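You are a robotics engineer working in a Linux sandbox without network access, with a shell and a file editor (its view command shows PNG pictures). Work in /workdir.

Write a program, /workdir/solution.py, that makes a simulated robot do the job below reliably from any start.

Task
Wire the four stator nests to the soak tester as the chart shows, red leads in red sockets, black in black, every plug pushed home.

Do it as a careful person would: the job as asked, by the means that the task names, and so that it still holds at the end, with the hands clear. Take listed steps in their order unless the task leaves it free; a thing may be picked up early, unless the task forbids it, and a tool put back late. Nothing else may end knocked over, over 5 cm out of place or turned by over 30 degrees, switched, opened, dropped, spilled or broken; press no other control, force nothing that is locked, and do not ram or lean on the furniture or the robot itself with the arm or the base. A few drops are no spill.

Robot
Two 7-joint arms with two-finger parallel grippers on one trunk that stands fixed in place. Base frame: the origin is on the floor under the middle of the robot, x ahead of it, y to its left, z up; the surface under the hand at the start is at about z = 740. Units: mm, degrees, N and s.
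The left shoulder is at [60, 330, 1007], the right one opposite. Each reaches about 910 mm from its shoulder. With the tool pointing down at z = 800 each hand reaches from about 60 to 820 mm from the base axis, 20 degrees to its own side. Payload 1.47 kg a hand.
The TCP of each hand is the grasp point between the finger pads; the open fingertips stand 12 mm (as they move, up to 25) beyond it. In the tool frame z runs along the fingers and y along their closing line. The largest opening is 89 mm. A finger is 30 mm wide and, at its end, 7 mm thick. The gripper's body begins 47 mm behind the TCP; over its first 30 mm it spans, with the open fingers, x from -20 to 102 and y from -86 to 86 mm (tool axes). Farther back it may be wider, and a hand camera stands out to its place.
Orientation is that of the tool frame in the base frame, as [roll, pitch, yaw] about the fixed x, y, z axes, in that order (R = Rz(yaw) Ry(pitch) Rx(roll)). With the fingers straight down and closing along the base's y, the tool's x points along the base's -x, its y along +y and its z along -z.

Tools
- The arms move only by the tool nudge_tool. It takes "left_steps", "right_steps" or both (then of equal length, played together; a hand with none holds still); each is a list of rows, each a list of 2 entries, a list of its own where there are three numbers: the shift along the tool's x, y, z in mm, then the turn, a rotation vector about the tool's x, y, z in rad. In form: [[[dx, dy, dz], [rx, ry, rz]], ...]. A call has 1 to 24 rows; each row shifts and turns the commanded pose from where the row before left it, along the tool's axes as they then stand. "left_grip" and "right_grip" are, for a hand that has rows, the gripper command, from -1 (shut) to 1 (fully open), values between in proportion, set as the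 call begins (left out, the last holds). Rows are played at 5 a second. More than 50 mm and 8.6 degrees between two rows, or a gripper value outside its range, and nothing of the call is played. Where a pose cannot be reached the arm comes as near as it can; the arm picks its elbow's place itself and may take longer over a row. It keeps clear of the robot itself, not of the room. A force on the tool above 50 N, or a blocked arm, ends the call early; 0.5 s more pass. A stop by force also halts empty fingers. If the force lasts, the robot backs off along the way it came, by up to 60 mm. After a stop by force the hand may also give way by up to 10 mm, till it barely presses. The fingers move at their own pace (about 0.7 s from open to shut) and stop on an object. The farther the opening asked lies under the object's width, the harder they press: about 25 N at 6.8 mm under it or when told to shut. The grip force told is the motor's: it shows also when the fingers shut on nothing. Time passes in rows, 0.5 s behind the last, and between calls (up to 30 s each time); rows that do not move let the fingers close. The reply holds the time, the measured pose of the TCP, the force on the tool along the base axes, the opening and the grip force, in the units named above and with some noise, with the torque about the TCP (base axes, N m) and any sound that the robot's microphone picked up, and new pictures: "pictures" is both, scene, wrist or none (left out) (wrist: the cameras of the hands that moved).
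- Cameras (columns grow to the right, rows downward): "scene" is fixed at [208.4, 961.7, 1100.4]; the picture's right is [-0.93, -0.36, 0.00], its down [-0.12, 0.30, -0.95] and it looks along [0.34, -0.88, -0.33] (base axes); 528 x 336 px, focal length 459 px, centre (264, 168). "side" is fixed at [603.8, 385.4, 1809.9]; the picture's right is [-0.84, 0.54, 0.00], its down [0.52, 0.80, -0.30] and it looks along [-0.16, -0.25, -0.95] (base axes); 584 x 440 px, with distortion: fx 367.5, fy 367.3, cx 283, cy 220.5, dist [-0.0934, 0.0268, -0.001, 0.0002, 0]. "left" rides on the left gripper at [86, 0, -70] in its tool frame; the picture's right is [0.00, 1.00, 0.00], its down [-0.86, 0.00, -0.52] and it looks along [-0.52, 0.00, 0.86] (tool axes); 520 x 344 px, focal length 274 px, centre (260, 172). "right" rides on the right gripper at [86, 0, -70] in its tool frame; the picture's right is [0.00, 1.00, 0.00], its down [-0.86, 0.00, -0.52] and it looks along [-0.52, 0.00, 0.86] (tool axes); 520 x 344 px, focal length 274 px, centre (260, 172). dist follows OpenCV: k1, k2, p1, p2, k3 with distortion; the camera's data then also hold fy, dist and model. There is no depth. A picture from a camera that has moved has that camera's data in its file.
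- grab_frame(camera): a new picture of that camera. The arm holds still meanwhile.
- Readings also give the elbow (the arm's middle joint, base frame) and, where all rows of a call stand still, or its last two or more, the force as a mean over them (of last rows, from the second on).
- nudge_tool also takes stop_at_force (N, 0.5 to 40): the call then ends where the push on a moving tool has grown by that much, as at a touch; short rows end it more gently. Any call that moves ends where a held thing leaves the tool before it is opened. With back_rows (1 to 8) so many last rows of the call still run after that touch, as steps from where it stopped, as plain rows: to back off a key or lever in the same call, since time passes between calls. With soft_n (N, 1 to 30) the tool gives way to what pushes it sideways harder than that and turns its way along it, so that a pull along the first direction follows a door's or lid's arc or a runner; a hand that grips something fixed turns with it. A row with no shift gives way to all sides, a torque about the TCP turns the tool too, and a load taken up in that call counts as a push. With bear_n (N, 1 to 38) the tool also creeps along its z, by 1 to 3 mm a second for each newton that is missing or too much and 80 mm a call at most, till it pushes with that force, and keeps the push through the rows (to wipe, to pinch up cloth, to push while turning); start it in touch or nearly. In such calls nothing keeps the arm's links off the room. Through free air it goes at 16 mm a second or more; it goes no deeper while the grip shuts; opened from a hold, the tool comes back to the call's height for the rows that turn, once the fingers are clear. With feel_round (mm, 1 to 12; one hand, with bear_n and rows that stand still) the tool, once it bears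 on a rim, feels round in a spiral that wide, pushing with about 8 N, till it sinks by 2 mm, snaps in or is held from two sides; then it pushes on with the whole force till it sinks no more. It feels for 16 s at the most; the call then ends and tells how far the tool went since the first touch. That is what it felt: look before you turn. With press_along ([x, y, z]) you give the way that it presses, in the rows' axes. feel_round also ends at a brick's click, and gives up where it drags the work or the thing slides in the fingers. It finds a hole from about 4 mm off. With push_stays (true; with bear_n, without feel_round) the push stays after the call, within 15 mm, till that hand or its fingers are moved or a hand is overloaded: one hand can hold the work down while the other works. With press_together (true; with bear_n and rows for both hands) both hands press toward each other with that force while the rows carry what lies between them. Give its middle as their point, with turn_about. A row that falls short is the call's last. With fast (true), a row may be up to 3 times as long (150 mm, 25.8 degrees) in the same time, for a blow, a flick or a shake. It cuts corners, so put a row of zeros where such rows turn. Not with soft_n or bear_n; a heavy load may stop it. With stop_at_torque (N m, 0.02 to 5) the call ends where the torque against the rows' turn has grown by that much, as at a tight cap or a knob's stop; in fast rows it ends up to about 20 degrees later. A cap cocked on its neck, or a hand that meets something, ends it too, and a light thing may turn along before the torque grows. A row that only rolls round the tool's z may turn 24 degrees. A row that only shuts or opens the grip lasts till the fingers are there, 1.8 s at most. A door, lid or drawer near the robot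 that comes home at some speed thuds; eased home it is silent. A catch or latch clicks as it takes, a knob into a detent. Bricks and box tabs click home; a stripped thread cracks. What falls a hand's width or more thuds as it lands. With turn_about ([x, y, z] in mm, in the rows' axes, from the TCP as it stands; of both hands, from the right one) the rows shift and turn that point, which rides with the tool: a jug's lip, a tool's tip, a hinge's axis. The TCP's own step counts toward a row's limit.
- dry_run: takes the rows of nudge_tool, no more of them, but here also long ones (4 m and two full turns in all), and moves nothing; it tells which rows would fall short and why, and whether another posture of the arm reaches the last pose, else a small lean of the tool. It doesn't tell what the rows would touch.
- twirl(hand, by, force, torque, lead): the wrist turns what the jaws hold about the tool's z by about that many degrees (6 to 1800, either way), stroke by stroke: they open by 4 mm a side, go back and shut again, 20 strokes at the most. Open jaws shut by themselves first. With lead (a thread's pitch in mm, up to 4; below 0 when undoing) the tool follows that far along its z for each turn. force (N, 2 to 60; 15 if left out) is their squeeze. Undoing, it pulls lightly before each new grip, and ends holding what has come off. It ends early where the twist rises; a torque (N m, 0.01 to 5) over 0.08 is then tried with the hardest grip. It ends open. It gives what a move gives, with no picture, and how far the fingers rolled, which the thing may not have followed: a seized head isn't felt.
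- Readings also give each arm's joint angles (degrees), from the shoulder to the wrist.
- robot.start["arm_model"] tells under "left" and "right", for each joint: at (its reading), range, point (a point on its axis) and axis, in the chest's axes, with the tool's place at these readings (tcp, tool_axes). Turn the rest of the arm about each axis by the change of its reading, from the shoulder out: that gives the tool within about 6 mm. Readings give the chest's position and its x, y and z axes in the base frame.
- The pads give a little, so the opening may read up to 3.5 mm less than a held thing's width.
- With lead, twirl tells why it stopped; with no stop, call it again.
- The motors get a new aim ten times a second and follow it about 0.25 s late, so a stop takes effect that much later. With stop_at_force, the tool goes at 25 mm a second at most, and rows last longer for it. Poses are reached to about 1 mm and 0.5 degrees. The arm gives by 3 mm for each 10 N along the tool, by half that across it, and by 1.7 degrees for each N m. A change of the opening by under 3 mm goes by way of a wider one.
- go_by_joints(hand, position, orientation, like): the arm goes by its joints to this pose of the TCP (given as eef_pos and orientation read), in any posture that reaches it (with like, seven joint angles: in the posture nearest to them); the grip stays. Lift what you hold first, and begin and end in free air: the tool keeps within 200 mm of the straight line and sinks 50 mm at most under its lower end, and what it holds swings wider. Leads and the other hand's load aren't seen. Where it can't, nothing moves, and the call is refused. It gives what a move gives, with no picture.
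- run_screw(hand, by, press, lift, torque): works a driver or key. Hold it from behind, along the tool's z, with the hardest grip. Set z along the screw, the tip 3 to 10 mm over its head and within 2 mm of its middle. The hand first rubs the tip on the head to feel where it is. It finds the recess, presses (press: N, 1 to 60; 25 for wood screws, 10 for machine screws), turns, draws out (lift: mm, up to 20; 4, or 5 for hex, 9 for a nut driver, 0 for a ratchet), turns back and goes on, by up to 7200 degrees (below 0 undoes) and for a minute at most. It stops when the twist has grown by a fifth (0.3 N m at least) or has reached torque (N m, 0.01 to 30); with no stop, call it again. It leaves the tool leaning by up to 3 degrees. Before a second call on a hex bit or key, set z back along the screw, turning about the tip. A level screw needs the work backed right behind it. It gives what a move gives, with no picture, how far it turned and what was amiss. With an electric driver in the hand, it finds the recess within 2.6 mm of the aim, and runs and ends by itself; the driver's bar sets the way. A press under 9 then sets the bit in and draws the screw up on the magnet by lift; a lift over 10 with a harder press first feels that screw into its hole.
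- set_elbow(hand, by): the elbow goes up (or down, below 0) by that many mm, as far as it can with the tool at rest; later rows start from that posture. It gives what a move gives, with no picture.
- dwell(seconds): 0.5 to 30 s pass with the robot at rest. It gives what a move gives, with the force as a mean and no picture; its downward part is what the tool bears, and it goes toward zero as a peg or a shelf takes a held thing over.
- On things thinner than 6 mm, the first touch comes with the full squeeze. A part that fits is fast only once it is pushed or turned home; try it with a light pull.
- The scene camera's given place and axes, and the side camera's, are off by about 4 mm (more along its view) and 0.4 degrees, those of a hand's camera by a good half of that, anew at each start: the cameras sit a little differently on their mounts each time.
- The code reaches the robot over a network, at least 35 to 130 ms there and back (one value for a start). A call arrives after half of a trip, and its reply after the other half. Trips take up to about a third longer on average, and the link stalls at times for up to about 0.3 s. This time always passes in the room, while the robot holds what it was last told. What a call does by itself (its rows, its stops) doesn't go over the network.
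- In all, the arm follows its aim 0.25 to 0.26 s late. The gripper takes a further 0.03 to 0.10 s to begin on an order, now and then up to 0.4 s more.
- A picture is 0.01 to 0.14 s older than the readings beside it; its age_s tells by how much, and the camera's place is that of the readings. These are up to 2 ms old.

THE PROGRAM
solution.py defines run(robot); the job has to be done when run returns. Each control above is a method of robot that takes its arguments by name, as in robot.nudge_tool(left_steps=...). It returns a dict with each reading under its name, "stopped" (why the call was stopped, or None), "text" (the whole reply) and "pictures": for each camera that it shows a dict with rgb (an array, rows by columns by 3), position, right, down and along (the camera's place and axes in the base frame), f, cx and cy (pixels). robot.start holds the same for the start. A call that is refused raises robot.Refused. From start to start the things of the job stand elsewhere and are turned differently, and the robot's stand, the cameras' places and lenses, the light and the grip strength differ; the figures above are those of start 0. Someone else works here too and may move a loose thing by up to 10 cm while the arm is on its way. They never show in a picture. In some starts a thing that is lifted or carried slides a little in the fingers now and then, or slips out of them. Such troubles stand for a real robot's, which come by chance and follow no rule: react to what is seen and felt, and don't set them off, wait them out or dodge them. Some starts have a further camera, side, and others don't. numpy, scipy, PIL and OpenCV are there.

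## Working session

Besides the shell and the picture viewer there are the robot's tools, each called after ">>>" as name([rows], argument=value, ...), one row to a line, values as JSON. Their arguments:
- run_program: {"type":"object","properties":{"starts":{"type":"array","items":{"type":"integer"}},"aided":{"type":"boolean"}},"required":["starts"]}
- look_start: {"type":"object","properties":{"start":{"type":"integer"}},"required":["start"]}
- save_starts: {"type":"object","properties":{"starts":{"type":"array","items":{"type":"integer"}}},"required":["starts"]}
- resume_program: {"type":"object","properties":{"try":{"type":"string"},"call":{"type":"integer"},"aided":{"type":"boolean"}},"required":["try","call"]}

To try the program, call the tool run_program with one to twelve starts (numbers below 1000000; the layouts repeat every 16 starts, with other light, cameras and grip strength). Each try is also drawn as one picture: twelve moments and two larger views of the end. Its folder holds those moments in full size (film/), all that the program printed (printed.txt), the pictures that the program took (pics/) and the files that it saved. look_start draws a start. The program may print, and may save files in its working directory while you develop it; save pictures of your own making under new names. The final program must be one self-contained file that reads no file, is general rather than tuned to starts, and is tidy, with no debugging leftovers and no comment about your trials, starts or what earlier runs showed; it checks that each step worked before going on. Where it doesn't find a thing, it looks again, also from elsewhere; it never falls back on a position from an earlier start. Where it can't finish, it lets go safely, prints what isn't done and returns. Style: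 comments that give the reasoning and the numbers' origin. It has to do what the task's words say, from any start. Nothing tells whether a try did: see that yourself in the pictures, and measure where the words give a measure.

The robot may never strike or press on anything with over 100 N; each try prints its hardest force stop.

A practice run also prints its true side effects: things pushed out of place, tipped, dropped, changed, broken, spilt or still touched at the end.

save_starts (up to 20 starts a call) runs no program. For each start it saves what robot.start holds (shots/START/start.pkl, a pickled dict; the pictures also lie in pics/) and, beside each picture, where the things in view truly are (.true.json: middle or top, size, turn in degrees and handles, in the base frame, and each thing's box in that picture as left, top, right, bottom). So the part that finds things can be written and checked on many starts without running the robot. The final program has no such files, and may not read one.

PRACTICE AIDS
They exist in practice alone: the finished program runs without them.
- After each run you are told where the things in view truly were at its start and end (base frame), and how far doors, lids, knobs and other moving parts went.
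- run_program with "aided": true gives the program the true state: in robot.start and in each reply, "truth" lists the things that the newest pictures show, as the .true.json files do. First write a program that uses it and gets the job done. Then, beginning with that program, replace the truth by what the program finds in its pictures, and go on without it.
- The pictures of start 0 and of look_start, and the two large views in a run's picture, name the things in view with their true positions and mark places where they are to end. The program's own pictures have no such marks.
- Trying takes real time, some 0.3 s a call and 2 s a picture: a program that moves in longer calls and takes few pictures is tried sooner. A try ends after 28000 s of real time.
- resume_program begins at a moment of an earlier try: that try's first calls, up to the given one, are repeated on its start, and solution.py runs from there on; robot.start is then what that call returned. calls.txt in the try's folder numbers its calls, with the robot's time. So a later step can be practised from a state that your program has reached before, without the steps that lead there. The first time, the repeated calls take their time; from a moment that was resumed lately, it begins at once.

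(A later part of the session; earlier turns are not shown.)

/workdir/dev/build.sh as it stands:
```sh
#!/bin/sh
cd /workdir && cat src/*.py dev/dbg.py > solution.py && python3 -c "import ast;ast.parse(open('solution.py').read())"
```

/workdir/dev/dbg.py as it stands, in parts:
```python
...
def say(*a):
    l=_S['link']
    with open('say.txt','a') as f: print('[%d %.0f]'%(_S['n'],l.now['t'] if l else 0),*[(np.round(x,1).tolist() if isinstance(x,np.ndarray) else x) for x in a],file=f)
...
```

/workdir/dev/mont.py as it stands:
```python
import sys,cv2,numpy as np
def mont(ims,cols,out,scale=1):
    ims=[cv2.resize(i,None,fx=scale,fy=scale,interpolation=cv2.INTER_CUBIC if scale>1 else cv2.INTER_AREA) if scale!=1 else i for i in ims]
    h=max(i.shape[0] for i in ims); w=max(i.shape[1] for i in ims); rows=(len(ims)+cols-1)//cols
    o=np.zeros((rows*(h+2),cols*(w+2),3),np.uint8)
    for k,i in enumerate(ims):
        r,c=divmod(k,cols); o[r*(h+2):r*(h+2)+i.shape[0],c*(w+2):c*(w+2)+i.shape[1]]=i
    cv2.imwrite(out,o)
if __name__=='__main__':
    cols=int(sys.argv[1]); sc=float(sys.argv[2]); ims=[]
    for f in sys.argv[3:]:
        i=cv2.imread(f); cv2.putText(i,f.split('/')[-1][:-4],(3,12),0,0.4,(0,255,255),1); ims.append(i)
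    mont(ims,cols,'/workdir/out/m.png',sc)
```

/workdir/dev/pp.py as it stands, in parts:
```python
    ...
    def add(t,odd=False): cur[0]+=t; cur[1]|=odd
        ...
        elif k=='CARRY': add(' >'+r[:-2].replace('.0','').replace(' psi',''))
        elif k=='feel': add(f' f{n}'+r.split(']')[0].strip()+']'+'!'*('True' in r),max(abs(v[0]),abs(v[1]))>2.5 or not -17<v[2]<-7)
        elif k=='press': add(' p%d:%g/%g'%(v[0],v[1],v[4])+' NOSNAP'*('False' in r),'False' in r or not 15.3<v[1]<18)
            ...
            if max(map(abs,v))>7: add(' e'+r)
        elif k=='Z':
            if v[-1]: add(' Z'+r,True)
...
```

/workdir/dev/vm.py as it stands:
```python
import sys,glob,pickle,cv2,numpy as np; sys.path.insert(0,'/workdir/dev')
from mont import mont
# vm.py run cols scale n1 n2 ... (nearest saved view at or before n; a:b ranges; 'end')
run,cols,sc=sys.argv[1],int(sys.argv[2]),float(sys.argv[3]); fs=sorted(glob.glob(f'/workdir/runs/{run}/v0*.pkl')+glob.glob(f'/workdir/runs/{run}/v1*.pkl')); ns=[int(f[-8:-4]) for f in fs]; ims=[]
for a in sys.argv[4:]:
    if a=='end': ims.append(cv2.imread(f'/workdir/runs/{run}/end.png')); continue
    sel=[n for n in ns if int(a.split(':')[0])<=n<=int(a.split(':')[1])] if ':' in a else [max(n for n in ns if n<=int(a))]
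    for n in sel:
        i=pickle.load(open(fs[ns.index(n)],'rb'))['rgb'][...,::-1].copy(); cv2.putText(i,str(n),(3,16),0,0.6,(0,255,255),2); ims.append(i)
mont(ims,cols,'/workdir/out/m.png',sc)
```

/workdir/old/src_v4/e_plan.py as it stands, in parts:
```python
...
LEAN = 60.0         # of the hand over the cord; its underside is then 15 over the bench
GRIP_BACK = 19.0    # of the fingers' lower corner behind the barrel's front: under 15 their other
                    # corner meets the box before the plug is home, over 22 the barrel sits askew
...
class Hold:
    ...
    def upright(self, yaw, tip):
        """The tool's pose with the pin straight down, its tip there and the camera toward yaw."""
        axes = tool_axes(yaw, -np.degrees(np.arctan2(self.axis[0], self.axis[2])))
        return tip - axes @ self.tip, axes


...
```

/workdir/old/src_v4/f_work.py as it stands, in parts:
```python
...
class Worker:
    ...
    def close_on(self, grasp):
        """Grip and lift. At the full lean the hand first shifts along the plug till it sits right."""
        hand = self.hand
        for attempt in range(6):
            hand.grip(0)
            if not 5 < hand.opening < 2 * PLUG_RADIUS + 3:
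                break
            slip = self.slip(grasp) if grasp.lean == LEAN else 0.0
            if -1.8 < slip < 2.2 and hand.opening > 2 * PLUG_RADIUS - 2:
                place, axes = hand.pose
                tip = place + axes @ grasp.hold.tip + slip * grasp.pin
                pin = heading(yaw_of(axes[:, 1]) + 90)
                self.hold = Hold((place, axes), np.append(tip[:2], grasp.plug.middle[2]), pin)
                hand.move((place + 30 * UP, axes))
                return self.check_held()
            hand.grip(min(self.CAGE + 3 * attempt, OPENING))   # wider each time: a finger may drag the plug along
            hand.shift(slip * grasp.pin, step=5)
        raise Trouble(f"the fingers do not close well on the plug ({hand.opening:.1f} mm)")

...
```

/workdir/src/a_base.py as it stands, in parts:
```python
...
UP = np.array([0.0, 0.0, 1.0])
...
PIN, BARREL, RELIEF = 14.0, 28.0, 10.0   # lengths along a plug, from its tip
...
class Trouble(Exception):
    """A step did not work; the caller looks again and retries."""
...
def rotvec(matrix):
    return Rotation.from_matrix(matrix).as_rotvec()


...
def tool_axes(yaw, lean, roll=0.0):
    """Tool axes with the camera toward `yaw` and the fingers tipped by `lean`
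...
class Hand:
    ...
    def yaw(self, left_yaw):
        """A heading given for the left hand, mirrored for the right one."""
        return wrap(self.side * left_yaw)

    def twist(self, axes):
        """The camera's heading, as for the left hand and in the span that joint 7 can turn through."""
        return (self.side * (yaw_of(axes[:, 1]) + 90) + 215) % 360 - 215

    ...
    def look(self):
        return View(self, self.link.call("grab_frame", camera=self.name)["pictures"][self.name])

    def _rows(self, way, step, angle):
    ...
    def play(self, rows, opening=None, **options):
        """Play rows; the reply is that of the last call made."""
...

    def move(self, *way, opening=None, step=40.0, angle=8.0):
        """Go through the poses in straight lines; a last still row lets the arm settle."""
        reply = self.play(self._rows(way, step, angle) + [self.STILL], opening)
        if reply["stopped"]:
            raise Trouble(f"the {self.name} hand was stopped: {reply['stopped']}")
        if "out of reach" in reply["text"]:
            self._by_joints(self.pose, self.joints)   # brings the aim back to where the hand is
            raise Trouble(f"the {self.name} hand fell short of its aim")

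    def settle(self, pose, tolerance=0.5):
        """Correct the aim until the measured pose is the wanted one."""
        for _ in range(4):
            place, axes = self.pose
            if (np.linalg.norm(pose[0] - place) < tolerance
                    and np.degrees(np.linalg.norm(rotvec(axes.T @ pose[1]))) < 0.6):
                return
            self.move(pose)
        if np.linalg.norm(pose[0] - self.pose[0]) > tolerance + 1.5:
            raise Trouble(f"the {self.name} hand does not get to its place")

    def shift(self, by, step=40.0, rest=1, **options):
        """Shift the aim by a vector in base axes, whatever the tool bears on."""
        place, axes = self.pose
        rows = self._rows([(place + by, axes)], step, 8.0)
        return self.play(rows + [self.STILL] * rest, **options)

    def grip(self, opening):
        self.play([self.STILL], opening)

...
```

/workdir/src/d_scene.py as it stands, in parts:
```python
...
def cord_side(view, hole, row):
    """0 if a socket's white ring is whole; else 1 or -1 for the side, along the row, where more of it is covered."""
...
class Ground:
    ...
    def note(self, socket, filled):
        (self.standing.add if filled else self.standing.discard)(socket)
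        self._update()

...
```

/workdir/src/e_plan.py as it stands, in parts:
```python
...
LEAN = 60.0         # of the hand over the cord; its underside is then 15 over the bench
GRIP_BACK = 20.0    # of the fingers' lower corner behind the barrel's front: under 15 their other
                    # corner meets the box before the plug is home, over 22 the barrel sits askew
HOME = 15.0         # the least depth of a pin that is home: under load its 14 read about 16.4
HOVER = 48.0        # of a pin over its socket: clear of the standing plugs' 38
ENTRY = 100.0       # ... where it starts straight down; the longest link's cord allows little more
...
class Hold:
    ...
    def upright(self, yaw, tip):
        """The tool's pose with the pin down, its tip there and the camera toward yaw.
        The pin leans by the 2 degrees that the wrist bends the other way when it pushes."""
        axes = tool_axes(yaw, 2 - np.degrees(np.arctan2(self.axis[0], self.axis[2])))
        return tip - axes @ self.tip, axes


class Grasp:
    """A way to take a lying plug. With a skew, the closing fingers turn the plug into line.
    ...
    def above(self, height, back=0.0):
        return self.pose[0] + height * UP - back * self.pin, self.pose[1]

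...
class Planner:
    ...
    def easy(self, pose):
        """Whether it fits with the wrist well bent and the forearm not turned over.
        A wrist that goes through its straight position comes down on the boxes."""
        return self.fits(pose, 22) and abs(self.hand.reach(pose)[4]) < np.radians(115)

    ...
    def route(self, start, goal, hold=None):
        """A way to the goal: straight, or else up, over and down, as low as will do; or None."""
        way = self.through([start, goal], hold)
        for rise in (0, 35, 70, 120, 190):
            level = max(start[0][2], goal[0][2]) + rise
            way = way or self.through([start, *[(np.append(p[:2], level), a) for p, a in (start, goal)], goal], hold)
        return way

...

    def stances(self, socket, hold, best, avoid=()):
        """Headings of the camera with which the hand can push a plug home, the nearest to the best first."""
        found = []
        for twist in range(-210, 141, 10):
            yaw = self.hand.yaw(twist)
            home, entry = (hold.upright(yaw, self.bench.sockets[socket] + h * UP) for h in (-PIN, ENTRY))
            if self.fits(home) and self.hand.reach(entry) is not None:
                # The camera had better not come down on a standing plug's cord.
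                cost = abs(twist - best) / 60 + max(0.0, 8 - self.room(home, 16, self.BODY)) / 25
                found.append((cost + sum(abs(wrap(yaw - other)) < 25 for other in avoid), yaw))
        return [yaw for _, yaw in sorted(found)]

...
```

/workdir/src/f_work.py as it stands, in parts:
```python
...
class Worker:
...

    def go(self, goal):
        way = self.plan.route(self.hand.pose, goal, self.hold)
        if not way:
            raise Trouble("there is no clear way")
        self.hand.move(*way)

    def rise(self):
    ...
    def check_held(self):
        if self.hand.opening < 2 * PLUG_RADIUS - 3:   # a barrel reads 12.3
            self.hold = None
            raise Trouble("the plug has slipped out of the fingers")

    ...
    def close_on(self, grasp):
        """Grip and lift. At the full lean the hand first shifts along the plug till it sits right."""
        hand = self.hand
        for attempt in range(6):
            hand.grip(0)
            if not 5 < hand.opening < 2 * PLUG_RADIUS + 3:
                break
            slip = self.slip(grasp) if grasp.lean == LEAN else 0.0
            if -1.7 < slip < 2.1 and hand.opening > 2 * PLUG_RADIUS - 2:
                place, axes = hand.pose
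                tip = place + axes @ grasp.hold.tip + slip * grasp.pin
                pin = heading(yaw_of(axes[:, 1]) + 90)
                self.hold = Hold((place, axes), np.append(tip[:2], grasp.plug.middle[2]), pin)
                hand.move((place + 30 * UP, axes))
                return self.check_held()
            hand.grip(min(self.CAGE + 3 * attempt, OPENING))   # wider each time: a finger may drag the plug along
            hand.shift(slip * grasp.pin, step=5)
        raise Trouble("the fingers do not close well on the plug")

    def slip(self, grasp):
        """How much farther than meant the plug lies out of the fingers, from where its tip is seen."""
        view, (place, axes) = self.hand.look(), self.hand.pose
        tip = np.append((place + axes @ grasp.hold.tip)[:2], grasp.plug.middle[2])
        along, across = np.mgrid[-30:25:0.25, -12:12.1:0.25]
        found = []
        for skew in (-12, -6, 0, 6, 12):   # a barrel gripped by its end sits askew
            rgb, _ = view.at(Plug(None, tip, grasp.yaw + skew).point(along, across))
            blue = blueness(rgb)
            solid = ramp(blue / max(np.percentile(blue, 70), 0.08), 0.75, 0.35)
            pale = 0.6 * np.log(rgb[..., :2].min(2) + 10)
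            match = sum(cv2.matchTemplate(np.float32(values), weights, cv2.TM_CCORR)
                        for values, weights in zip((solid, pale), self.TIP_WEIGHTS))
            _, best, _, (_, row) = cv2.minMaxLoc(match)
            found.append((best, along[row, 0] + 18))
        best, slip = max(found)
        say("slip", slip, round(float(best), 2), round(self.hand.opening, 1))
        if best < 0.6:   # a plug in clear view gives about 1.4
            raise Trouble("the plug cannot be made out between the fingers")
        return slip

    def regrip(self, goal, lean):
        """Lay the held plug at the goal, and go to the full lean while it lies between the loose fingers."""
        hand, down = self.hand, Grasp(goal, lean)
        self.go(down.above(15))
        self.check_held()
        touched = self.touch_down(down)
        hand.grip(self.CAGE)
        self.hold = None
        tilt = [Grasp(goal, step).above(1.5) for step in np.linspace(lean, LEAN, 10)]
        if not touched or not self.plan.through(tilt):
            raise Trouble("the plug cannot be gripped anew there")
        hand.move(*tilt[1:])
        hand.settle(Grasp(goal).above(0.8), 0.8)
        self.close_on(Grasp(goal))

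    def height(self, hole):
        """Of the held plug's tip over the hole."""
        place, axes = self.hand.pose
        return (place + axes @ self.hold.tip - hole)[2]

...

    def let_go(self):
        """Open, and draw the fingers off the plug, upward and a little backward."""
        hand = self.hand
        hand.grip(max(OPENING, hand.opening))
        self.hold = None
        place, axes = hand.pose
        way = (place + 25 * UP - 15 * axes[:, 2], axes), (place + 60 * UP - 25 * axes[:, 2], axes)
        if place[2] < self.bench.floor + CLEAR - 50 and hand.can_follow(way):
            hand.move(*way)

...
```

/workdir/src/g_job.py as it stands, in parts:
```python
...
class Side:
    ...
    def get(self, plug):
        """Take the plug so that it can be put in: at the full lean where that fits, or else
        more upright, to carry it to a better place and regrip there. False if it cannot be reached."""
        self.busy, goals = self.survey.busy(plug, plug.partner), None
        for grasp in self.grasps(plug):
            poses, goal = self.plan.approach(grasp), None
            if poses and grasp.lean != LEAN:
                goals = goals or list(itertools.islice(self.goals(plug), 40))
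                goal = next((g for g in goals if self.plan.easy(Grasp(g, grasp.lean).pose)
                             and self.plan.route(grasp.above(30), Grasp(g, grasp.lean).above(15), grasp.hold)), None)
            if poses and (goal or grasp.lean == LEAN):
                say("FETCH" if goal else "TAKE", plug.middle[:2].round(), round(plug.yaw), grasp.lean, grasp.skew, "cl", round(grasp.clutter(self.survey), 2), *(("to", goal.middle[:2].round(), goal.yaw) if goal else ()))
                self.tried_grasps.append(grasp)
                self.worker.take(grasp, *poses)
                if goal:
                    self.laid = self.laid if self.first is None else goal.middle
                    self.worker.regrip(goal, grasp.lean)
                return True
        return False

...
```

View /workdir/out/m.png

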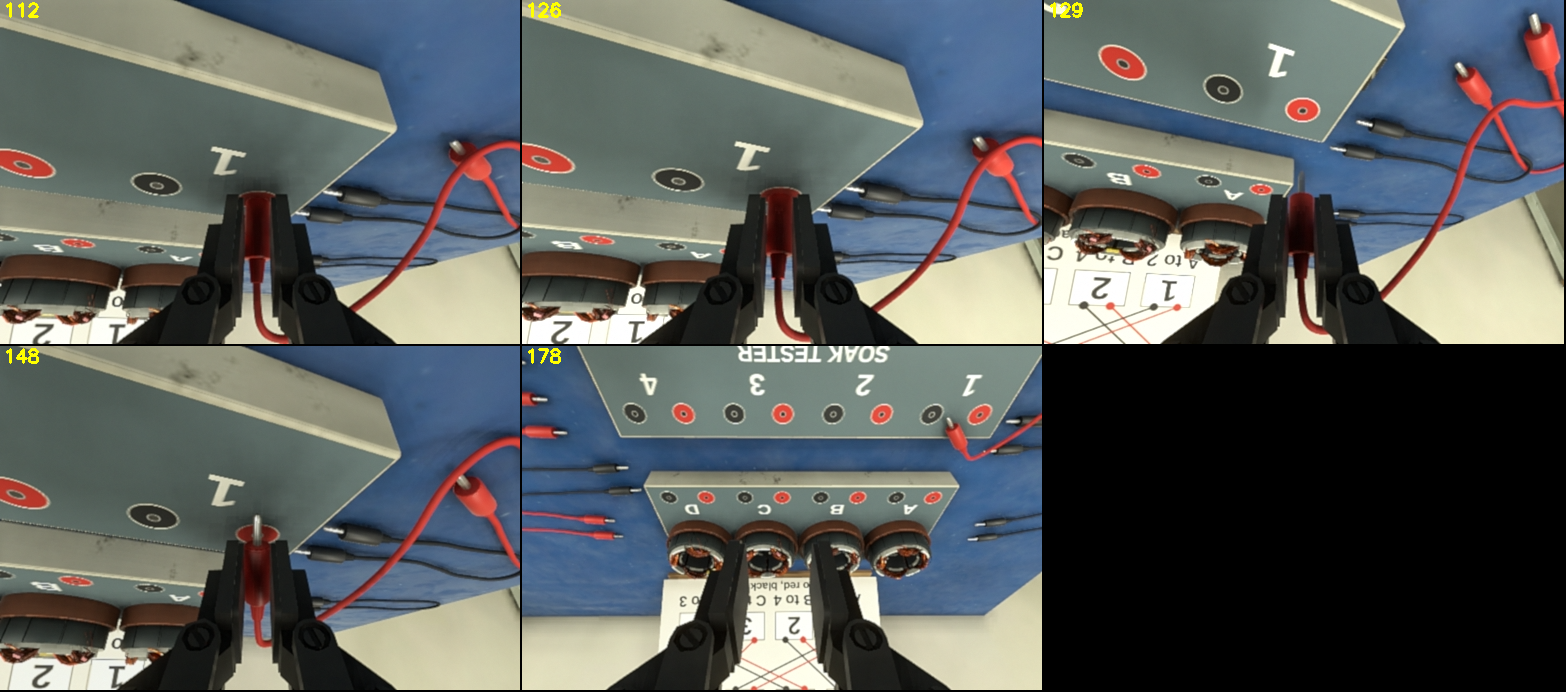

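```bash
cd /workdir && python3 - <<'E'
p='src/f_work.py'; s=open(p).read()
a=s.index("    def height("); b=s.index("    def let_go(")
new='''    def tip_from(self, hole):
        """How far the held plug's tip is beside the hole, and how deep."""
        place, axes = self.hand.pose
        off = place + axes @ self.hold.tip - hole
        return np.hypot(*off[:2]), -off[2]

    def wipe(self, hole, yaw, way):
        """Push a cord off the socket with the pin. A touch on the box first tells just where its tip is."""
        hand, hold, start = self.hand, self.hold, hole - 12 * way
        hand.move(hold.upright(yaw, start + HOVER * UP), hold.upright(yaw, start + 6 * UP), step=20)
        hand.shift(-11 * UP, step=2, stop_at_force=2)
        say("wipe", round(way @ self.bench.left), round(-self.tip_from(hole)[1], 1))
        hold.tip -= self.tip_from(hole)[1] * hold.axis
        hand.settle(hold.upright(yaw, start + 0.8 * UP), 0.6)
        hand.shift(32 * way, step=5, stop_at_force=4)
        say("to", round(self.tip_from(hole)[0]), round(-self.tip_from(hole)[1], 1))

    def push(self, force, search):
        """Along the pin, feeling round: that finds the hole, and in the hole it frees a canted pin."""
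        self.hand.play([self.hand.STILL] * 3, bear_n=force, feel_round=search, press_along=self.hold.axis.tolist())
        say("push", force, np.array(self.tip_from(self.hole)), self.hand.link.snapped)

    def push_home(self):
        """The last 4 mm take about 11 N. A push ends at the snap, which comes up to 2 before the end."""
        for _ in range(2):
            self.push(18, 2)

    def slide_grip(self, hole, yaw, by):
        """Grip the plug anew, higher or lower, while its pin stands in the hole."""
        hand, hold = self.hand, self.hold
        pose = hold.upright(yaw, hole + (by - self.tip_from(hole)[1]) * UP)
        say("look", hand.look().n)
        hand.grip(self.CAGE)
        hand.move(pose)
        hand.settle(pose, 1.0)
        hand.grip(0)
        say("regrip", by, round(hand.opening, 1))
        hold.tip += by * hold.axis
        self.check_held()

    def put_in(self, socket, yaw):
        """From over the socket: find the hole, push the plug home, let go. A cord under the barrel
        keeps the plug 2 to 4 high, so each new try begins by wiping the socket, one way and the other."""
        hand, hold, link, hole = self.hand, self.hold, self.hand.link, self.bench.sockets[socket]
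        self.hole = hole
        side = cord_side(hand.look(), hole, self.bench.left)
        for search in (3, 5, 5, 8):
            if side:
                self.wipe(hole, yaw, side * self.bench.left)
            hand.move(hold.upright(yaw, hole + UP))
            hand.settle(hold.upright(yaw, hole + UP), 0.8)
            self.check_held()
            link.snapped = False
            self.push(6, search)   # lightly, or the dragging pin turns the plug in the fingers
            if self.tip_from(hole)[1] > PIN / 2:
                self.push_home()
            beside, depth = self.tip_from(hole)
            stuck = not link.snapped and beside < 4 and 9 < depth < PIN + 4
            if stuck:   # the plug is canted, or the fingers bear on the box or on a cord
                self.slide_grip(hole, yaw, 4)
                self.push_home()
            self.ground.note(socket, link.snapped)
            if link.snapped and (self.tip_from(hole)[1] > HOME or search == 8):
                return self.let_go()
            if stuck:
                self.slide_grip(hole, yaw, -4)
            say("look", hand.look().n)
            hand.shift(25 * UP, step=4)
            hand.move(hold.upright(yaw, hole + HOVER * UP))
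            self.check_held()
            self.ground.note(socket, False)
            if depth > PIN / 2 and not (stuck or link.snapped):   # it has turned or slid in the fingers
                break
            side = -side or cord_side(hand.look(), hole, self.bench.left) or 1
        hand.move(hold.upright(yaw, hole + ENTRY * UP))
        raise Trouble("the plug does not go home")

'''
s=s[:a]+new+s[b:]
s=s.replace("if -1.7 < slip < 2.1 and","if -1.8 < slip < 2.2 and")
s=s.replace("if best < 0.6:","if best < 0.85:")
s=s.replace('''    def go(self, goal):
        way = self.plan.route(self.hand.pose, goal, self.hold)
        if not way:
            raise Trouble("there is no clear way")
        self.hand.move(*way)
''','''    def go(self, goal, **options):
        way = self.plan.route(self.hand.pose, goal, self.hold)
        if not way:
            raise Trouble("there is no clear way")
        self.hand.move(*way, **options)
''')
s=s.replace('''        self.go(down.above(15))
''','''        self.go(down.above(15), stop_at_force=10)   # the cord may catch, or wind round the turning fingers
''')
open(p,'w').write(s)

p='src/e_plan.py'; s=open(p).read()
s=s.replace("GRIP_BACK = 20.0 ","GRIP_BACK = 19.0 ")
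s=s.replace('''HOME = 15.0         # the least depth of a pin that is home: under load its 14 read about 16.4
''','''HOME = 13.7         # the least depth read for a pin that is home; the usual reading is 14.5 to 16.5
''')
s=s.replace('''        """The tool's pose with the pin down, its tip there and the camera toward yaw.
        The pin leans by the 2 degrees that the wrist bends the other way when it pushes."""
        axes = tool_axes(yaw, 2 - np.degrees(np.arctan2(self.axis[0], self.axis[2])))''','''        """The tool's pose with the pin straight down, its tip there and the camera toward yaw."""
        axes = tool_axes(yaw, -np.degrees(np.arctan2(self.axis[0], self.axis[2])))''')
open(p,'w').write(s)

p='src/a_base.py'; s=open(p).read()
s=s.replace('''    def move(self, *way, opening=None, step=40.0, angle=8.0):''','''    def move(self, *way, step=40.0, angle=8.0, **options):''')
s=s.replace('''        reply = self.play(self._rows(way, step, angle) + [self.STILL], opening)''','''        reply = self.play(self._rows(way, step, angle) + [self.STILL], **options)''')
s=s.replace('''        """Correct the aim until the measured pose is the wanted one."""
        for _ in range(4):
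            place, axes = self.pose
            if (np.linalg.norm(pose[0] - place) < tolerance
                    and np.degrees(np.linalg.norm(rotvec(axes.T @ pose[1]))) < 0.6):
                return
''','''        """Correct the aim until the measured pose is the wanted one, or the tool bears on something."""
        for _ in range(4):
            place, axes = self.pose
            turned = np.degrees(np.linalg.norm(rotvec(axes.T @ pose[1])))
            if (np.linalg.norm(pose[0] - place) < tolerance and turned < 0.6) or np.linalg.norm(self.force) > 6:
                return
''')
open(p,'w').write(s)

p='src/g_job.py'; s=open(p).read()
s=s.replace('''                goal = next((g for g in goals if self.plan.easy(Grasp(g, grasp.lean).pose)
                             and self.plan.route(grasp.above(30), Grasp(g, grasp.lean).above(15), grasp.hold)), None)''','''                goal = next((goal for goal in goals if self.plan.carries(grasp, Grasp(goal, grasp.lean))), None)''')
open(p,'w').write(s)
p='src/e_plan.py'; s=open(p).read()
s=s.replace('''    def stances(self''','''    def carries(self, grasp, down):
        """Whether a plug can be carried from one grasp to the other. The long way round would wind up its cord."""
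        spin = self.hand.twist(down.pose[1]) - self.hand.twist(grasp.pose[1])
        return abs(spin) < 170 and self.easy(down.pose) and bool(self.route(grasp.above(30), down.above(15), grasp.hold))

    def stances(self''')
open(p,'w').write(s)

p='dev/pp.py'; s=open(p).read()
a=s.index("        elif k=='feel'"); b=s.index("        elif k=='Z'")
s=s[:a]+'''        elif k=='push':
            if v[0]<10: sys._k=0; add(f' f{n}[%g,%g]'%(v[1],v[2])+'!'*('True' in r),v[1]>3 or not 7<v[2]<17)
            else: sys._k+=1; add(' %g'%v[2]+'?'*('False' in r),'False' in r or (sys._k%2==0 and not 14.3<v[2]<17.5))
'''+s[b:]
open(p,'w').write(s)
E
grep -n "hold.tip\b" src/*.py | head -20; sed -n '/def goals/,/def landings/p' src/g_job.py; sh dev/build.sh; python3 - <<'E'
# how many fetches so far turned the hand by over 170
import re,glob,os
for r in sorted(glob.glob('/workdir/runs/01[569]_start*')):
    p=r+'/say.txt'; p=p if os.path.exists(p) else r+'/printed.txt'; o=[]
    for l in open(p):
        m=re.search(r'FETCH \[(.*?), (.*?)\] (\S+) (\S+) (\S+) .* (\S+)$',l)
        if m:
            side=1 if float(m[2])>60 else -1; tw=lambda y:(side*y+215)%360-215
            d=tw(float(m[6]))-tw(float(m[3])+float(m[5])); o.append(round(d))
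    print(r[-11:],o)
E
```

```text
src/f_work.py:95:                tip = place + axes @ grasp.hold.tip + slip * grasp.pin
src/f_work.py:107:        tip = np.append((place + axes @ grasp.hold.tip)[:2], grasp.plug.middle[2])
src/f_work.py:143:        off = place + axes @ self.hold.tip - hole
src/f_work.py:152:        hold.tip -= self.tip_from(hole)[1] * hold.axis
src/f_work.py:177:        hold.tip += by * hold.axis
    def goals(self, plug):
        """Free places to lay a plug where the hand fits at its full lean, the least trouble first.
        A cord springs back unless it runs straight back from the plug."""
        anchor, found = plug.point(-150) if self.first is None else self.first, []
        for place, twist in itertools.product(self.mat_places(), (-120, -105, -90, -75, -60, 75, 90, 105)):
            goal = Plug(plug.colour, place, self.hand.yaw(twist))
            cord = (place - anchor)[:2]
            bend = abs(wrap(goal.yaw - yaw_of(cord)))
            if self.first is None or (200 < np.linalg.norm(cord) < 295 and bend < 50):
                found.append((np.linalg.norm(place - plug.middle) / 150 + bend / 60, goal))
        crowds = self.crowded([goal.middle for _, goal in found], self.survey.busy(plug))
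        ranked = (found[i][1] for i in np.argsort([cost for cost, _ in found] + 1.5 * crowds))
        return (goal for goal in ranked if all(self.plan.easy(Grasp(goal).above(0, back)) for back in (10, -15)))

    def landings(self, socket):
015_start18 [-5, 13, -27, 22]
015_start19 [-1, -35]
015_start20 [-32, -3, -12, -29]
015_start21 [-17, 14, 23]
016_start16 [-34, -6, -42, 210, 46, 114, 52, 115, 87, 215, 47, 34, 252, 52, 79, 105, -48, -39, -19, -51, 60, 33, 66, 66]
016_start22 [-88, -1, -16, -17, -6, 46, 12, -30]
016_start23 [-20, -8]
016_start24 [-11, -35]
016_start26 [-28, -14]
016_start27 [31, -7]
016_start28 [45, -34, -65]
016_start29 [-20, -2, 2]
016_start30 [-25]
016_start31 [-27]
019_start38 [-23, 294, 67, -35]
019_start40 [22, -43, -17, -40, -10]
019_start45 [-22, -20]
019_start48 [20, 21, -19, -63, 191, 257, -18, -19]
```

>>> run_program(starts=[32,34,35,39,42,47], aided=true)

```text
start 32: the program ran to its end; ended at 1908 s after 1099 calls; force stops 0; side effects: none; picture: runs/020_start32/film.png
truly, at the start (base frame, mm): red lead middle [416.0, 498.0, 744.0]; red plug middle [400.0, 386.0, 746.0], turned 178.0 degrees; red plug middle [440.0, 394.0, 746.0], turned -180.0 degrees; black lead middle [454.0, -290.0, 743.0]; black plug middle [403.0, -192.0, 746.0], turned 13.0 degrees; black plug middle [441.0, -182.0, 746.0], turned -159.0 degrees; red lead middle [534.0, -317.0, 743.0]; red plug middle [508.0, -215.0, 746.0], turned -151.0 degrees; red plug middle [545.0, -205.0, 746.0], turned -6.0 degrees; black lead middle [465.0, 485.0, 744.0]; black plug middle [477.0, 377.0, 746.0], turned 16.0 degrees; black plug middle [514.0, 387.0, 746.0], turned 17.0 degrees; red lead middle [650.0, 430.0, 743.0]; red plug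 middle [599.0, 333.0, 746.0], turned -12.0 degrees; red plug middle [635.0, 322.0, 746.0], turned 98.0 degrees; black lead middle [629.0, -307.0, 743.0]
truly, at the end (base frame, mm): red lead middle [592.0, 160.0, 807.0]; red plug middle [504.0, 145.0, 782.0], turned 126.0 degrees; red plug middle [617.0, 243.0, 782.0], turned 148.0 degrees; black lead middle [587.0, -14.0, 824.0]; black plug middle [504.0, -1.0, 782.0], turned -112.0 degrees; black plug middle [617.0, -99.0, 782.0], turned -152.0 degrees; red lead middle [581.0, 46.0, 829.0]; red plug middle [617.0, 145.0, 782.0], turned -131.0 degrees; red plug middle [504.0, -51.0, 782.0], turned 179.0 degrees; black lead middle [597.0, 117.0, 832.0]; black plug middle [617.0, 195.0, 782.0], turned -22.0 degrees; black plug middle [504.0, 97.0, 782.0], turned -53.0 degrees; red lead middle [601.0, 168.0, 809.0]; red plug middle [504.0, 243.0, 782.0], turned -164.0 degrees; red plug middle [617.0, 47.0, 782.0], turned -115.0 degrees; black lead middle [598.0, -16.0, 803.0]
the chart says A to 2, B to 4, C to 1, D to 3
left hand: a finger comes down on something
left hand: a finger comes down on something
left hand: a finger comes down on something
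left hand: a finger comes down on something
left hand: a finger comes down on something
left hand: a finger comes down on something
left hand: a finger comes down on something
left hand: a finger comes down on something
left hand: a finger comes down on something
all eight leads are wired
TRUTH  r0 b0 r0 -- r0 -- -- b0 | r0 -- r0 b0 -- b0 r0 -- |
real 5186 s, cpu 126

start 34: the program ran to its end; ended at 1501 s after 691 calls; force stops 0; side effects: none; picture: runs/020_start34/film.png
truly, at the start (base frame, mm): red lead middle [532.0, 361.0, 743.0]; red plug middle [472.0, 270.0, 746.0], turned -18.0 degrees; red plug middle [507.0, 255.0, 746.0], turned 92.0 degrees; black lead middle [503.0, -434.0, 743.0]; black plug middle [473.0, -329.0, 746.0], turned 0.0 degrees; black plug middle [510.0, -325.0, 746.0], turned -166.0 degrees; red lead middle [598.0, -437.0, 743.0]; red plug middle [574.0, -330.0, 746.0], turned -171.0 degrees; red plug middle [612.0, -328.0, 746.0], turned -143.0 degrees; black lead middle [613.0, 367.0, 743.0]; black plug middle [575.0, 265.0, 746.0], turned 162.0 degrees; black plug middle [612.0, 258.0, 746.0], turned -1.0 degrees; red lead middle [692.0, 365.0, 743.0]; red plug middle [661.0, 260.0, 746.0], turned -1.0 degrees; red plug middle [698.0, 256.0, 746.0], turned 109.0 degrees; black lead middle [696.0, -415.0, 743.0]
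truly, at the end (base frame, mm): red lead middle [621.0, 45.0, 792.0]; red plug middle [667.0, -53.0, 782.0], turned 154.0 degrees; red plug middle [554.0, 143.0, 782.0], turned -147.0 degrees; black lead middle [638.0, -122.0, 814.0]; black plug middle [554.0, -101.0, 782.0], turned -110.0 degrees; black plug middle [667.0, -199.0, 782.0], turned -141.0 degrees; red lead middle [620.0, -50.0, 798.0]; red plug middle [667.0, 45.0, 782.0], turned -135.0 degrees; red plug middle [554.0, -151.0, 782.0], turned 178.0 degrees; black lead middle [625.0, 3.0, 798.0]; black plug middle [667.0, -101.0, 782.0], turned 155.0 degrees; black plug middle [554.0, 95.0, 782.0], turned -136.0 degrees; red lead middle [655.0, 62.0, 828.0]; red plug middle [554.0, 45.0, 782.0], turned 118.0 degrees; red plug middle [667.0, 143.0, 782.0], turned 167.0 degrees; black lead middle [651.0, -122.0, 808.0]
the chart says A to 2, B to 4, C to 1, D to 3
all eight leads are wired
TRUTH  r0 -- r0 -- r0 b0 -- b0 | r0 b0 r0 -- -- b0 r0 -- |
real 4305 s, cpu 82

start 35: the program ran to its end; ended at 1416 s after 708 calls; force stops 0; side effects: none; picture: runs/020_start35/film.png
truly, at the start (base frame, mm): red lead middle [375.0, 479.0, 743.0]; red plug middle [344.0, 373.0, 746.0], turned -1.0 degrees; red plug middle [382.0, 369.0, 746.0], turned 109.0 degrees; black lead middle [353.0, -278.0, 743.0]; black plug middle [364.0, -169.0, 746.0], turned -22.0 degrees; black plug middle [400.0, -180.0, 746.0], turned 172.0 degrees; red lead middle [487.0, -319.0, 743.0]; red plug middle [453.0, -215.0, 746.0], turned -165.0 degrees; red plug middle [491.0, -210.0, 746.0], turned -137.0 degrees; black lead middle [514.0, 481.0, 743.0]; black plug middle [445.0, 395.0, 746.0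], turned 138.0 degrees; black plug middle [479.0, 378.0, 746.0], turned 135.0 degrees; red lead middle [575.0, 473.0, 744.0]; red plug middle [562.0, 363.0, 746.0], turned 0.0 degrees; red plug middle [601.0, 368.0, 746.0], turned 6.0 degrees; black lead middle [580.0, -293.0, 743.0]
truly, at the end (base frame, mm): red lead middle [518.0, 144.0, 791.0]; red plug middle [567.0, 47.0, 782.0], turned 172.0 degrees; red plug middle [454.0, 243.0, 782.0], turned -151.0 degrees; black lead middle [537.0, -20.0, 813.0]; black plug middle [454.0, -1.0, 782.0], turned -112.0 degrees; black plug middle [567.0, -99.0, 782.0], turned -153.0 degrees; red lead middle [518.0, 48.0, 800.0]; red plug middle [567.0, 145.0, 782.0], turned -154.0 degrees; red plug middle [454.0, -51.0, 783.0], turned 178.0 degrees; black lead middle [553.0, 123.0, 829.0]; black plug middle [454.0, 97.0, 782.0], turned 128.0 degrees; black plug middle [567.0, 195.0, 782.0], turned 180.0 degrees; red lead middle [531.0, 157.0, 804.0]; red plug middle [454.0, 145.0, 782.0], turned 122.0 degrees; red plug middle [567.0, 243.0, 782.0], turned 172.0 degrees; black lead middle [551.0, -8.0, 807.0]
the chart says A to 2, B to 4, C to 1, D to 3
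all eight leads are wired
TRUTH  r0 b0 r0 -- r0 -- -- b0 | r0 -- r0 b0 -- b0 r1 -- |
real 4218 s, cpu 82

start 39: the program ran to its end; ended at 1666 s after 830 calls; force stops 0; side effects: none; picture: runs/020_start39/film.png
truly, at the start (base frame, mm): red lead middle [373.0, 327.0, 742.0]; red plug middle [413.0, 225.0, 746.0], turned -149.0 degrees; red plug middle [445.0, 245.0, 746.0], turned -149.0 degrees; black lead middle [416.0, -432.0, 743.0]; black plug middle [418.0, -322.0, 746.0], turned -17.0 degrees; black plug middle [455.0, -329.0, 746.0], turned 177.0 degrees; red lead middle [487.0, -401.0, 743.0]; red plug middle [497.0, -292.0, 746.0], turned 172.0 degrees; red plug middle [534.0, -302.0, 746.0], turned -160.0 degrees; black lead middle [511.0, 371.0, 743.0]; black plug middle [496.0, 263.0, 746.0], turned 175.0 degrees; black plug middle [534.0, 264.0, 746.0], turned 12.0 degrees; red lead middle [675.0, 364.0, 743.0]; red plug middle [607.0, 278.0, 746.0], turned -23.0 degrees; red plug middle [641.0, 260.0, 746.0], turned 87.0 degrees; black lead middle [628.0, -415.0, 743.0]
truly, at the end (base frame, mm): red lead middle [604.0, 62.0, 834.0]; red plug middle [504.0, 45.0, 782.0], turned 119.0 degrees; red plug middle [617.0, 143.0, 782.0], turned 149.0 degrees; black lead middle [610.0, -121.0, 836.0]; black plug middle [617.0, -199.0, 782.0], turned -151.0 degrees; black plug middle [504.0, -101.0, 782.0], turned 153.0 degrees; red lead middle [589.0, -74.0, 826.0]; red plug middle [504.0, -151.0, 782.0], turned 151.0 degrees; red plug middle [617.0, 45.0, 782.0], turned 150.0 degrees; black lead middle [572.0, -1.0, 795.0]; black plug middle [617.0, -101.0, 782.0], turned 147.0 degrees; black plug middle [504.0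, 95.0, 782.0], turned -161.0 degrees; red lead middle [601.0, 68.0, 811.0]; red plug middle [504.0, 143.0, 782.0], turned -159.0 degrees; red plug middle [617.0, -53.0, 782.0], turned -121.0 degrees; black lead middle [602.0, -122.0, 811.0]
the chart says A to 2, B to 4, C to 1, D to 3
right hand: the plug does not go home
right hand: the plug cannot be made out between the fingers
all eight leads are wired
TRUTH  r0 -- r0 -- r0 b0 -- b0 | r0 b0 r0 -- -- b0 r0 -- |
real 4767 s, cpu 93

start 42: the program ran to its end; ended at 1430 s after 706 calls; force stops 0; side effects: none; picture: runs/020_start42/film.png
truly, at the start (base frame, mm): red lead middle [465.0, 461.0, 743.0]; red plug middle [399.0, 374.0, 746.0], turned -22.0 degrees; red plug middle [432.0, 357.0, 746.0], turned 80.0 degrees; black lead middle [422.0, -324.0, 743.0]; black plug middle [418.0, -214.0, 746.0], turned -14.0 degrees; black plug middle [456.0, -219.0, 746.0], turned -180.0 degrees; red lead middle [512.0, -343.0, 743.0]; red plug middle [508.0, -234.0, 746.0], turned 178.0 degrees; red plug middle [546.0, -239.0, 746.0], turned -154.0 degrees; black lead middle [507.0, 445.0, 744.0]; black plug middle [491.0, 334.0, 746.0], turned -3.0 degrees; black plug middle [528.0, 342.0, 746.0], turned 0.0 degrees; red lead middle [561.0, 471.0, 743.0]; red plug middle [585.0, 365.0, 746.0], turned 30.0 degrees; red plug middle [620.0, 379.0, 746.0], turned 137.0 degrees; black lead middle [648.0, -298.0, 743.0]
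truly, at the end (base frame, mm): red lead middle [595.0, 168.0, 811.0]; red plug middle [504.0, 145.0, 782.0], turned 120.0 degrees; red plug middle [617.0, 243.0, 782.0], turned 170.0 degrees; black lead middle [609.0, -20.0, 836.0]; black plug middle [617.0, -99.0, 782.0], turned -172.0 degrees; black plug middle [504.0, -1.0, 783.0], turned 155.0 degrees; red lead middle [586.0, 29.0, 816.0]; red plug middle [617.0, 145.0, 782.0], turned -156.0 degrees; red plug middle [504.0, -51.0, 782.0], turned 157.0 degrees; black lead middle [579.0, 112.0, 827.0]; black plug middle [617.0, -1.0, 782.0], turned 137.0 degrees; black plug middle [504.0, 195.0, 783.0], turned -170.0 degrees; red lead middle [601.0, 168.0, 810.0]; red plug middle [504.0, 243.0, 782.0], turned -144.0 degrees; red plug middle [617.0, 47.0, 782.0], turned -95.0 degrees; black lead middle [578.0, -1.0, 800.0]
the chart says A to 2, B to 4, C to 1, D to 3
left hand: the plug cannot be gripped anew there
all eight leads are wired
TRUTH  r0 -- r0 -- r0 b0 -- b0 | r0 b1 r0 -- -- b1 r0 -- |
real 4257 s, cpu 82

start 47: the program ran to its end; ended at 1461 s after 736 calls; force stops 0; side effects: none; picture: runs/020_start47/film.png
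truly, at the start (base frame, mm): red lead middle [381.0, 480.0, 743.0]; red plug middle [400.0, 372.0, 746.0], turned -163.0 degrees; red plug middle [436.0, 385.0, 746.0], turned -163.0 degrees; black lead middle [432.0, -350.0, 743.0]; black plug middle [428.0, -240.0, 746.0], turned -14.0 degrees; black plug middle [465.0, -245.0, 746.0], turned -180.0 degrees; red lead middle [526.0, -316.0, 743.0]; red plug middle [504.0, -209.0, 746.0], turned -172.0 degrees; red plug middle [542.0, -208.0, 746.0], turned -144.0 degrees; black lead middle [499.0, 425.0, 743.0]; black plug middle [517.0, 317.0, 746.0], turned -168.0 degrees; black plug middle [553.0, 330.0, 746.0], turned 29.0 degrees; red lead middle [581.0, 516.0, 744.0]; red plug middle [559.0, 414.0, 746.0], turned -173.0 degrees; red plug middle [602.0, 403.0, 746.0], turned -178.0 degrees; black lead middle [659.0, -319.0, 743.0]
truly, at the end (base frame, mm): red lead middle [580.0, 152.0, 804.0]; red plug middle [617.0, 47.0, 782.0], turned 43.0 degrees; red plug middle [504.0, 243.0, 782.0], turned 44.0 degrees; black lead middle [584.0, -20.0, 808.0]; black plug middle [504.0, -1.0, 782.0], turned -112.0 degrees; black plug middle [617.0, -99.0, 782.0], turned -143.0 degrees; red lead middle [572.0, 48.0, 798.0]; red plug middle [617.0, 145.0, 782.0], turned -139.0 degrees; red plug middle [504.0, -51.0, 782.0], turned 163.0 degrees; black lead middle [597.0, 119.0, 805.0]; black plug middle [504.0, 195.0, 782.0], turned -146.0 degrees; black plug middle [617.0, -1.0, 782.0], turned -103.0 degrees; red lead middle [605.0, 159.0, 838.0]; red plug middle [617.0, 243.0, 782.0], turned 158.0 degrees; red plug middle [504.0, 145.0, 782.0], turned -12.0 degrees; black lead middle [600.0, -25.0, 810.0]
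the chart says A to 2, B to 4, C to 1, D to 3
left hand: the plug does not go home
all eight leads are wired
TRUTH  r0 -- r0 -- r0 b0 -- b0 | r0 b0 r0 -- -- b0 r0 -- |
real 4111 s, cpu 84
```

```bash
cd /workdir; python3 dev/pp.py -q 020_start32 020_start34 020_start35 020_start39 020_start42 020_start47 | grep -v votes; python3 dev/pp.py 020_start34 | head -9;  grep "n=3 " runs/020_start34/log.txt | grep -i "stopped\|snap" | sed -n 1,6p | cut -c1-250; grep -A2 " push 6" runs/020_start34/say.txt | head -16
```

```text
== 020_start32
204 TAKE [449,-377] -109 cl 0.01 d284/6 s-4 s-0.25 > black B -170 f227[0.8,7.9] 14 14.2
327 TAKE [704,-230] 71 s-1.25 SP [617,-336] -90 286 -0.4 > red D -180 f350[0.7,10.7] 12.7? 13? regrip 4 12.5 13.8? 14.5? regrip -4 12.4 wipe 1 -3.6 to 21 1.0 f380[1.8,11] 14.2 14.7
536 TAKE [558,-292] -101 d248/41 s0.25 > red B -160 f557[3.3,10.6] 14.9 15.1
572 FETCH [505,369] -38 0 0 cl 0.18 to [461,343] -60 touch 12.2 touch 12.1
589 TROUBLE a finger comes down on something
606 TAKE [505,368] -39 cl 0.31 touch 10.7 touch 9.5
626 TROUBLE a finger comes down on something
649 FETCH [520,390] -5 0 0 cl 0.07 to [421,323] -60 touch 11.7 touch 11.8
667 TROUBLE a finger comes down on something
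684 FETCH [520,391] -7 0 0 cl 0.09 to [421,323] -60 touch 11.9 touch 12.0
702 TROUBLE a finger comes down on something
719 FETCH [506,368] -40 0 0 cl 0.11 to [461,343] -60 touch 12.2 touch 12.4
737 TROUBLE a finger comes down on something
760 TAKE [520,391] -6 60 -30 cl 0.31 touch 10.7 touch 10.5
779 TROUBLE a finger comes down on something
796 TAKE [506,368] -39 cl 0.31 touch 10.9 touch 10.3
813 TROUBLE a finger comes down on something
907 FETCH [520,391] -7 0 30 cl 0.08 to [421,343] -60 touch 11.0 touch 11.6
927 TROUBLE a finger comes down on something
944 FETCH [507,368] -41 20 -30 cl 0.12 to [461,363] -60 touch 10.3 touch 8.3
965 TROUBLE a finger comes down on something
988 TAKE [507,368] -40 60 -30 cl 0.22 touch 3.4 s-4.75 s3 s0 SP [617,480] 90 286 -0.3 > black A 150 wipe 1 -0.7 to 20 0.3 f1024[3.4,7.6] 14.4 14.7
== 020_start34
183 FETCH [733,-447] -54 20 0 cl 0.17 to [691,-459] -75.0 d306/37 touch 2.0 touch 1.7 s1.5 > black B 170 f213[1.2,11.6] 15.5 15.7
== 020_start35
114 TAKE [378,483] 135 d253/35 s-0.5 > red C -160 f134[3.2,11.4] 16.5 16.3
183 TAKE [455,-349] -118 cl 0.26 d250/59 touch 3.1 s-2.25 s-0.5 > black B -180 f208[2.5,12.4] 17 17.4
255 TAKE [475,432] 116 60 15 cl 0.11 d240/82 touch 3.6 s-1.5 > black C -160 f275[5,11.1] 15.4 15.4
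290 TAKE [491,-212] 98 s-1.25 SP [454,-336] -90 286 -0.4 > red 4 170 f312[1.3,11.3] 14.9 14.8 Z red4 1
471 FETCH [601,-310] -118 20 0 to [591,-319] -90.0 d262/43 touch 1.7 s2.5 s0.5 > red 3 -160 f503[1,11.7] 15.9 16
== 020_start39
346 TAKE [523,-411] -121 d262/32 s0 > red B -180 f366[0.5,2.5] Z redB 12 wipe 1 -2.7 to 20 0.5 f380[6.3,12.4] 13? 13.6?
386 TROUBLE the plug does not go home
405 FETCH [633,-314] 179 20 45 cl 0.11 to [600,-379] -75.0 d209/51 s-7.75(c0.72)
423 TROUBLE the plug cannot be made out between the fingers
446 PULL OUT
455 !! heard: pop SP [553,-432] -80 286 -0.1 > red 4 140 f466[0.6,10.4] 14.5 14.8
703 TAKE [599,377] 116 d236/28 s-0.5 > red 2 160 f725[0.9,10.1] 14 14.2
784 TAKE [653,-477] -95 d281/37 s-1.75 > black 3 -160 f803[1.8,8.4] 13.9 14.1
== 020_start42
124 TROUBLE the plug cannot be gripped anew there
141 TAKE [642,485] 68 60 15 cl 0.01 d279/2 s2 > red C -160 f160[2.5,12.8] 16.8 17.6
495 TAKE [522,-305] -108 d256/36 s0.75 > red B 160 wipe -1 -0.8 to 19 0.8 f520[1.5,11] 15.8 15.9
535 TAKE [529,344] -90 s-1.5 SP [504,480] 90 286 -0.3 > black 1 -180 f557[1.2,11.2] 15.2 15 Z black1 1
570 TAKE [522,443] 110 cl 0.01 d250/41 s-2.25 s-0.25 > black C -180 wipe 1 -0.6 to 21 1.6 f600[0.6,11.3] 15.2 15.4
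621 TAKE [418,-216] 81 s-2.25 s0.25 SP [617,-384] -90 286 -0.4 > black D -160 f647[1.8,12.1] 17.4 17.5
660 TAKE [685,-391] -87 d301/68 s-1 > black 3 -160 f679[0.7,13.5] 16.4 16.4 Z black3 1
== 020_start47
114 TAKE [512,496] 88 d302/18 s-1.75 > black C -160 f137[2.9,10.6] 13.4? 15.7
233 TAKE [435,387] -70 s-0.75 SP [504,498] 90 256 0.3 > red 1 -170 f254[0.9,13.1] 16.4? 16.7? Z red1 2
260 TROUBLE the plug does not go home
== 020_start34
79 TAKE [507,255] -114 s-1.5 SP [510,394] 100 256 0.2 > red 1 -160 f103[2.5,11.2] 15.2 15.1
116 TAKE [529,371] 128 d231/30 s-0.75 > red C -160 f134[2.9,10.9] 15.3 15.9
149 TAKE [660,-314] 99 s-0.75 SP [697,-446] -60 286 0.5 > black 4 170 f170[0.8,11.3] 15.3 15.4
183 FETCH [733,-447] -54 20 0 cl 0.17 to [691,-459] -75.0 d306/37 touch 2.0 touch 1.7 s1.5 > black B 170 f213[1.2,11.6] 15.5 15.7
228 TAKE [613,258] -100 s0.75 SP [554,380] 90 286 -0.4 > black 1 -160 f250[2.1,11.6] 15.5 16
263 TAKE [566,353] 107 d260/29 s-1.5 > black C -160 f283[2.9,10.3] 15.1 15.2
298 TAKE [612,-330] 93 s-0.25 SP [604,-432] -80 286 -0.1 > red 4 170 f318[2.2,12.7] 15 15.1
331 TAKE [613,-402] -99 d259/32 s-1.75 > red B -180 f349[1.7,10.7] 15 15
103 134.3 nudge l n=3 [535.3, 136.7, 803.6] [-178.9, 31.5, -157.6] F[1.6, -1.6, 0.4] w12.5 J[50, 18, -26, 132, -58, 17, -77] stopped in row 3 (left hand): it sank and bears again, or is held from two sides; the commanded pose is now the measured one
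104 138.9 nudge l n=3 [535.1, 136.0, 799.4] [-178.7, 32.1, -157.9] F[1.5, -0.6, 0.8] w12.5 J[51, 19, -27, 132, -61, 17, -74] heard: snap | stopped in row 3 (left hand): it sank and bears again, or is held from two sides; the commanded pose is now the
134 212.6 nudge l n=3 [649.8, -60.4, 804.9] [178.8, 30.9, -161.5] F[0.7, 0.3, 0.3] w12.4 J[53, 50, -19, 80, -21, 39, -104] stopped in row 3 (left hand): it sank and bears again, or is held from two sides; the commanded pose is now the measured one
135 227.6 nudge l n=3 [648.5, -60.1, 800.0] [179.4, 32.2, -161.7] F[0.6, 0.7, -0.1] w12.3 J[53, 50, -18, 82, -25, 36, -101] heard: snap | stopped in row 3 (left hand): it sank and bears again, or is held from two sides; the commanded pose is now the 
170 306.4 nudge r n=3 [533.2, -194.6, 804.8] [-179.1, 30.0, 171.1] F[-0.2, -0.5, 0.2] w12.6 J[65, 19, -51, 141, -47, 0, -105] stopped in row 3 (right hand): it sank and bears again, or is held from two sides; the commanded pose is now the measured on
171 310.6 nudge r n=3 [533.1, -194.9, 799.5] [-178.9, 33.5, 170.4] F[0.7, -0.5, 0.3] w12.2 J[76, 27, -62, 142, -48, -8, -98] heard: snap | stopped in row 3 (right hand): it sank and bears again, or is held from two sides; the commanded pose is now th
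[103 134] push 6 [2.5, 11.2] False
[104 139] push 18 [2.5, 15.2] True
[105 156] push 18 [2.9, 15.1] True
--
[134 213] push 6 [2.9, 10.9] False
[135 228] push 18 [2.8, 15.3] True
[136 245] push 18 [2.8, 15.9] True
--
[170 306] push 6 [0.8, 11.3] False
[171 311] push 18 [2.4, 15.3] True
[172 328] push 18 [2.3, 15.4] True
--
[213 406] push 6 [1.2, 11.6] False
[214 409] push 18 [1.8, 15.5] True
[215 426] push 18 [2.2, 15.7] True
--
```

```bash
cd /workdir && grep -c . runs/020_start32/say.txt; python3 dev/pp.py 020_start32 0 600 | grep -v votes | cut -c1-200; python3 dev/vm.py 020_start32 3 1.0 566:590 606:626 649:660 | head; grep -A4 "^\[254" runs/020_start47/say.txt
```

```text
312
== 020_start32
79 TAKE [600,335] -107 s-0.25 SP [646,489] 60 286 0.3 > red 1 -170 f106[1.4,10.6] 15.1 15.3
119 FETCH [666,502] 56 20 0 to [661,483] 75.0 d307/23 s2 > red C -170 f151[0.9,12.1] 15.6 15.9
166 TAKE [616,-200] 87 s-2.25 s0 SP [454,-380] -100 286 0.2 > black 4 170 f191[1.3,10.9] 14.7 14.9
204 TAKE [449,-377] -109 cl 0.01 d284/6 s-4 s-0.25 > black B -170 f227[0.8,7.9] 14 14.2
242 FETCH [707,348] -111 20 0 to [701,363] -90.0 s3.75 s1 SP [553,475] 80 286 0.1 > black 1 -170 f278[0.4,12] 15.2 15.7
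291 TAKE [591,480] 72 60 15 d300/38 s0.75 > black C -170 f312[2.1,11.4] 15 15
327 TAKE [704,-230] 71 s-1.25 SP [617,-336] -90 286 -0.4 > red D -180 f350[0.7,10.7] 12.7? 13? regrip 4 12.5 13.8? 14.5? regrip -4 12.4 wipe 1 -3.6 to 21 1.0 f380[1.8,11] 14.2 14.7
393 TAKE [636,-321] -91 d271/25 s0.75 > red 3 -150 f414[1.5,10.5] 15.3 15.5
429 TAKE [441,397] -90 s0.75 SP [573,494] 100 256 0.2 > red A 160 f452[2.3,10.9] 15.1 15.4
465 TAKE [572,470] 128 d233/24 s-0.75 > red 2 160 f486[1.9,11.1] 15.2 15.3
501 TAKE [545,-207] 88 60 15 s0.75 SP [553,-332] -80 286 -0.3 > red 4 170 f523[2,11.1] 15.3 15.4
536 TAKE [558,-292] -101 d248/41 s0.25 > red B -160 f557[3.3,10.6] 14.9 15.1
572 FETCH [505,369] -38 0 0 cl 0.18 to [461,343] -60 touch 12.2 touch 12.1
589 TROUBLE a finger comes down on something
[254 450] push 6 [0.9, 13.1] False
[255 467] push 18 [4.0, 16.4] False
[256 484] push 18 [6.7, 16.7] False
[257 484] Z red1 2
[257 484] look 257
```

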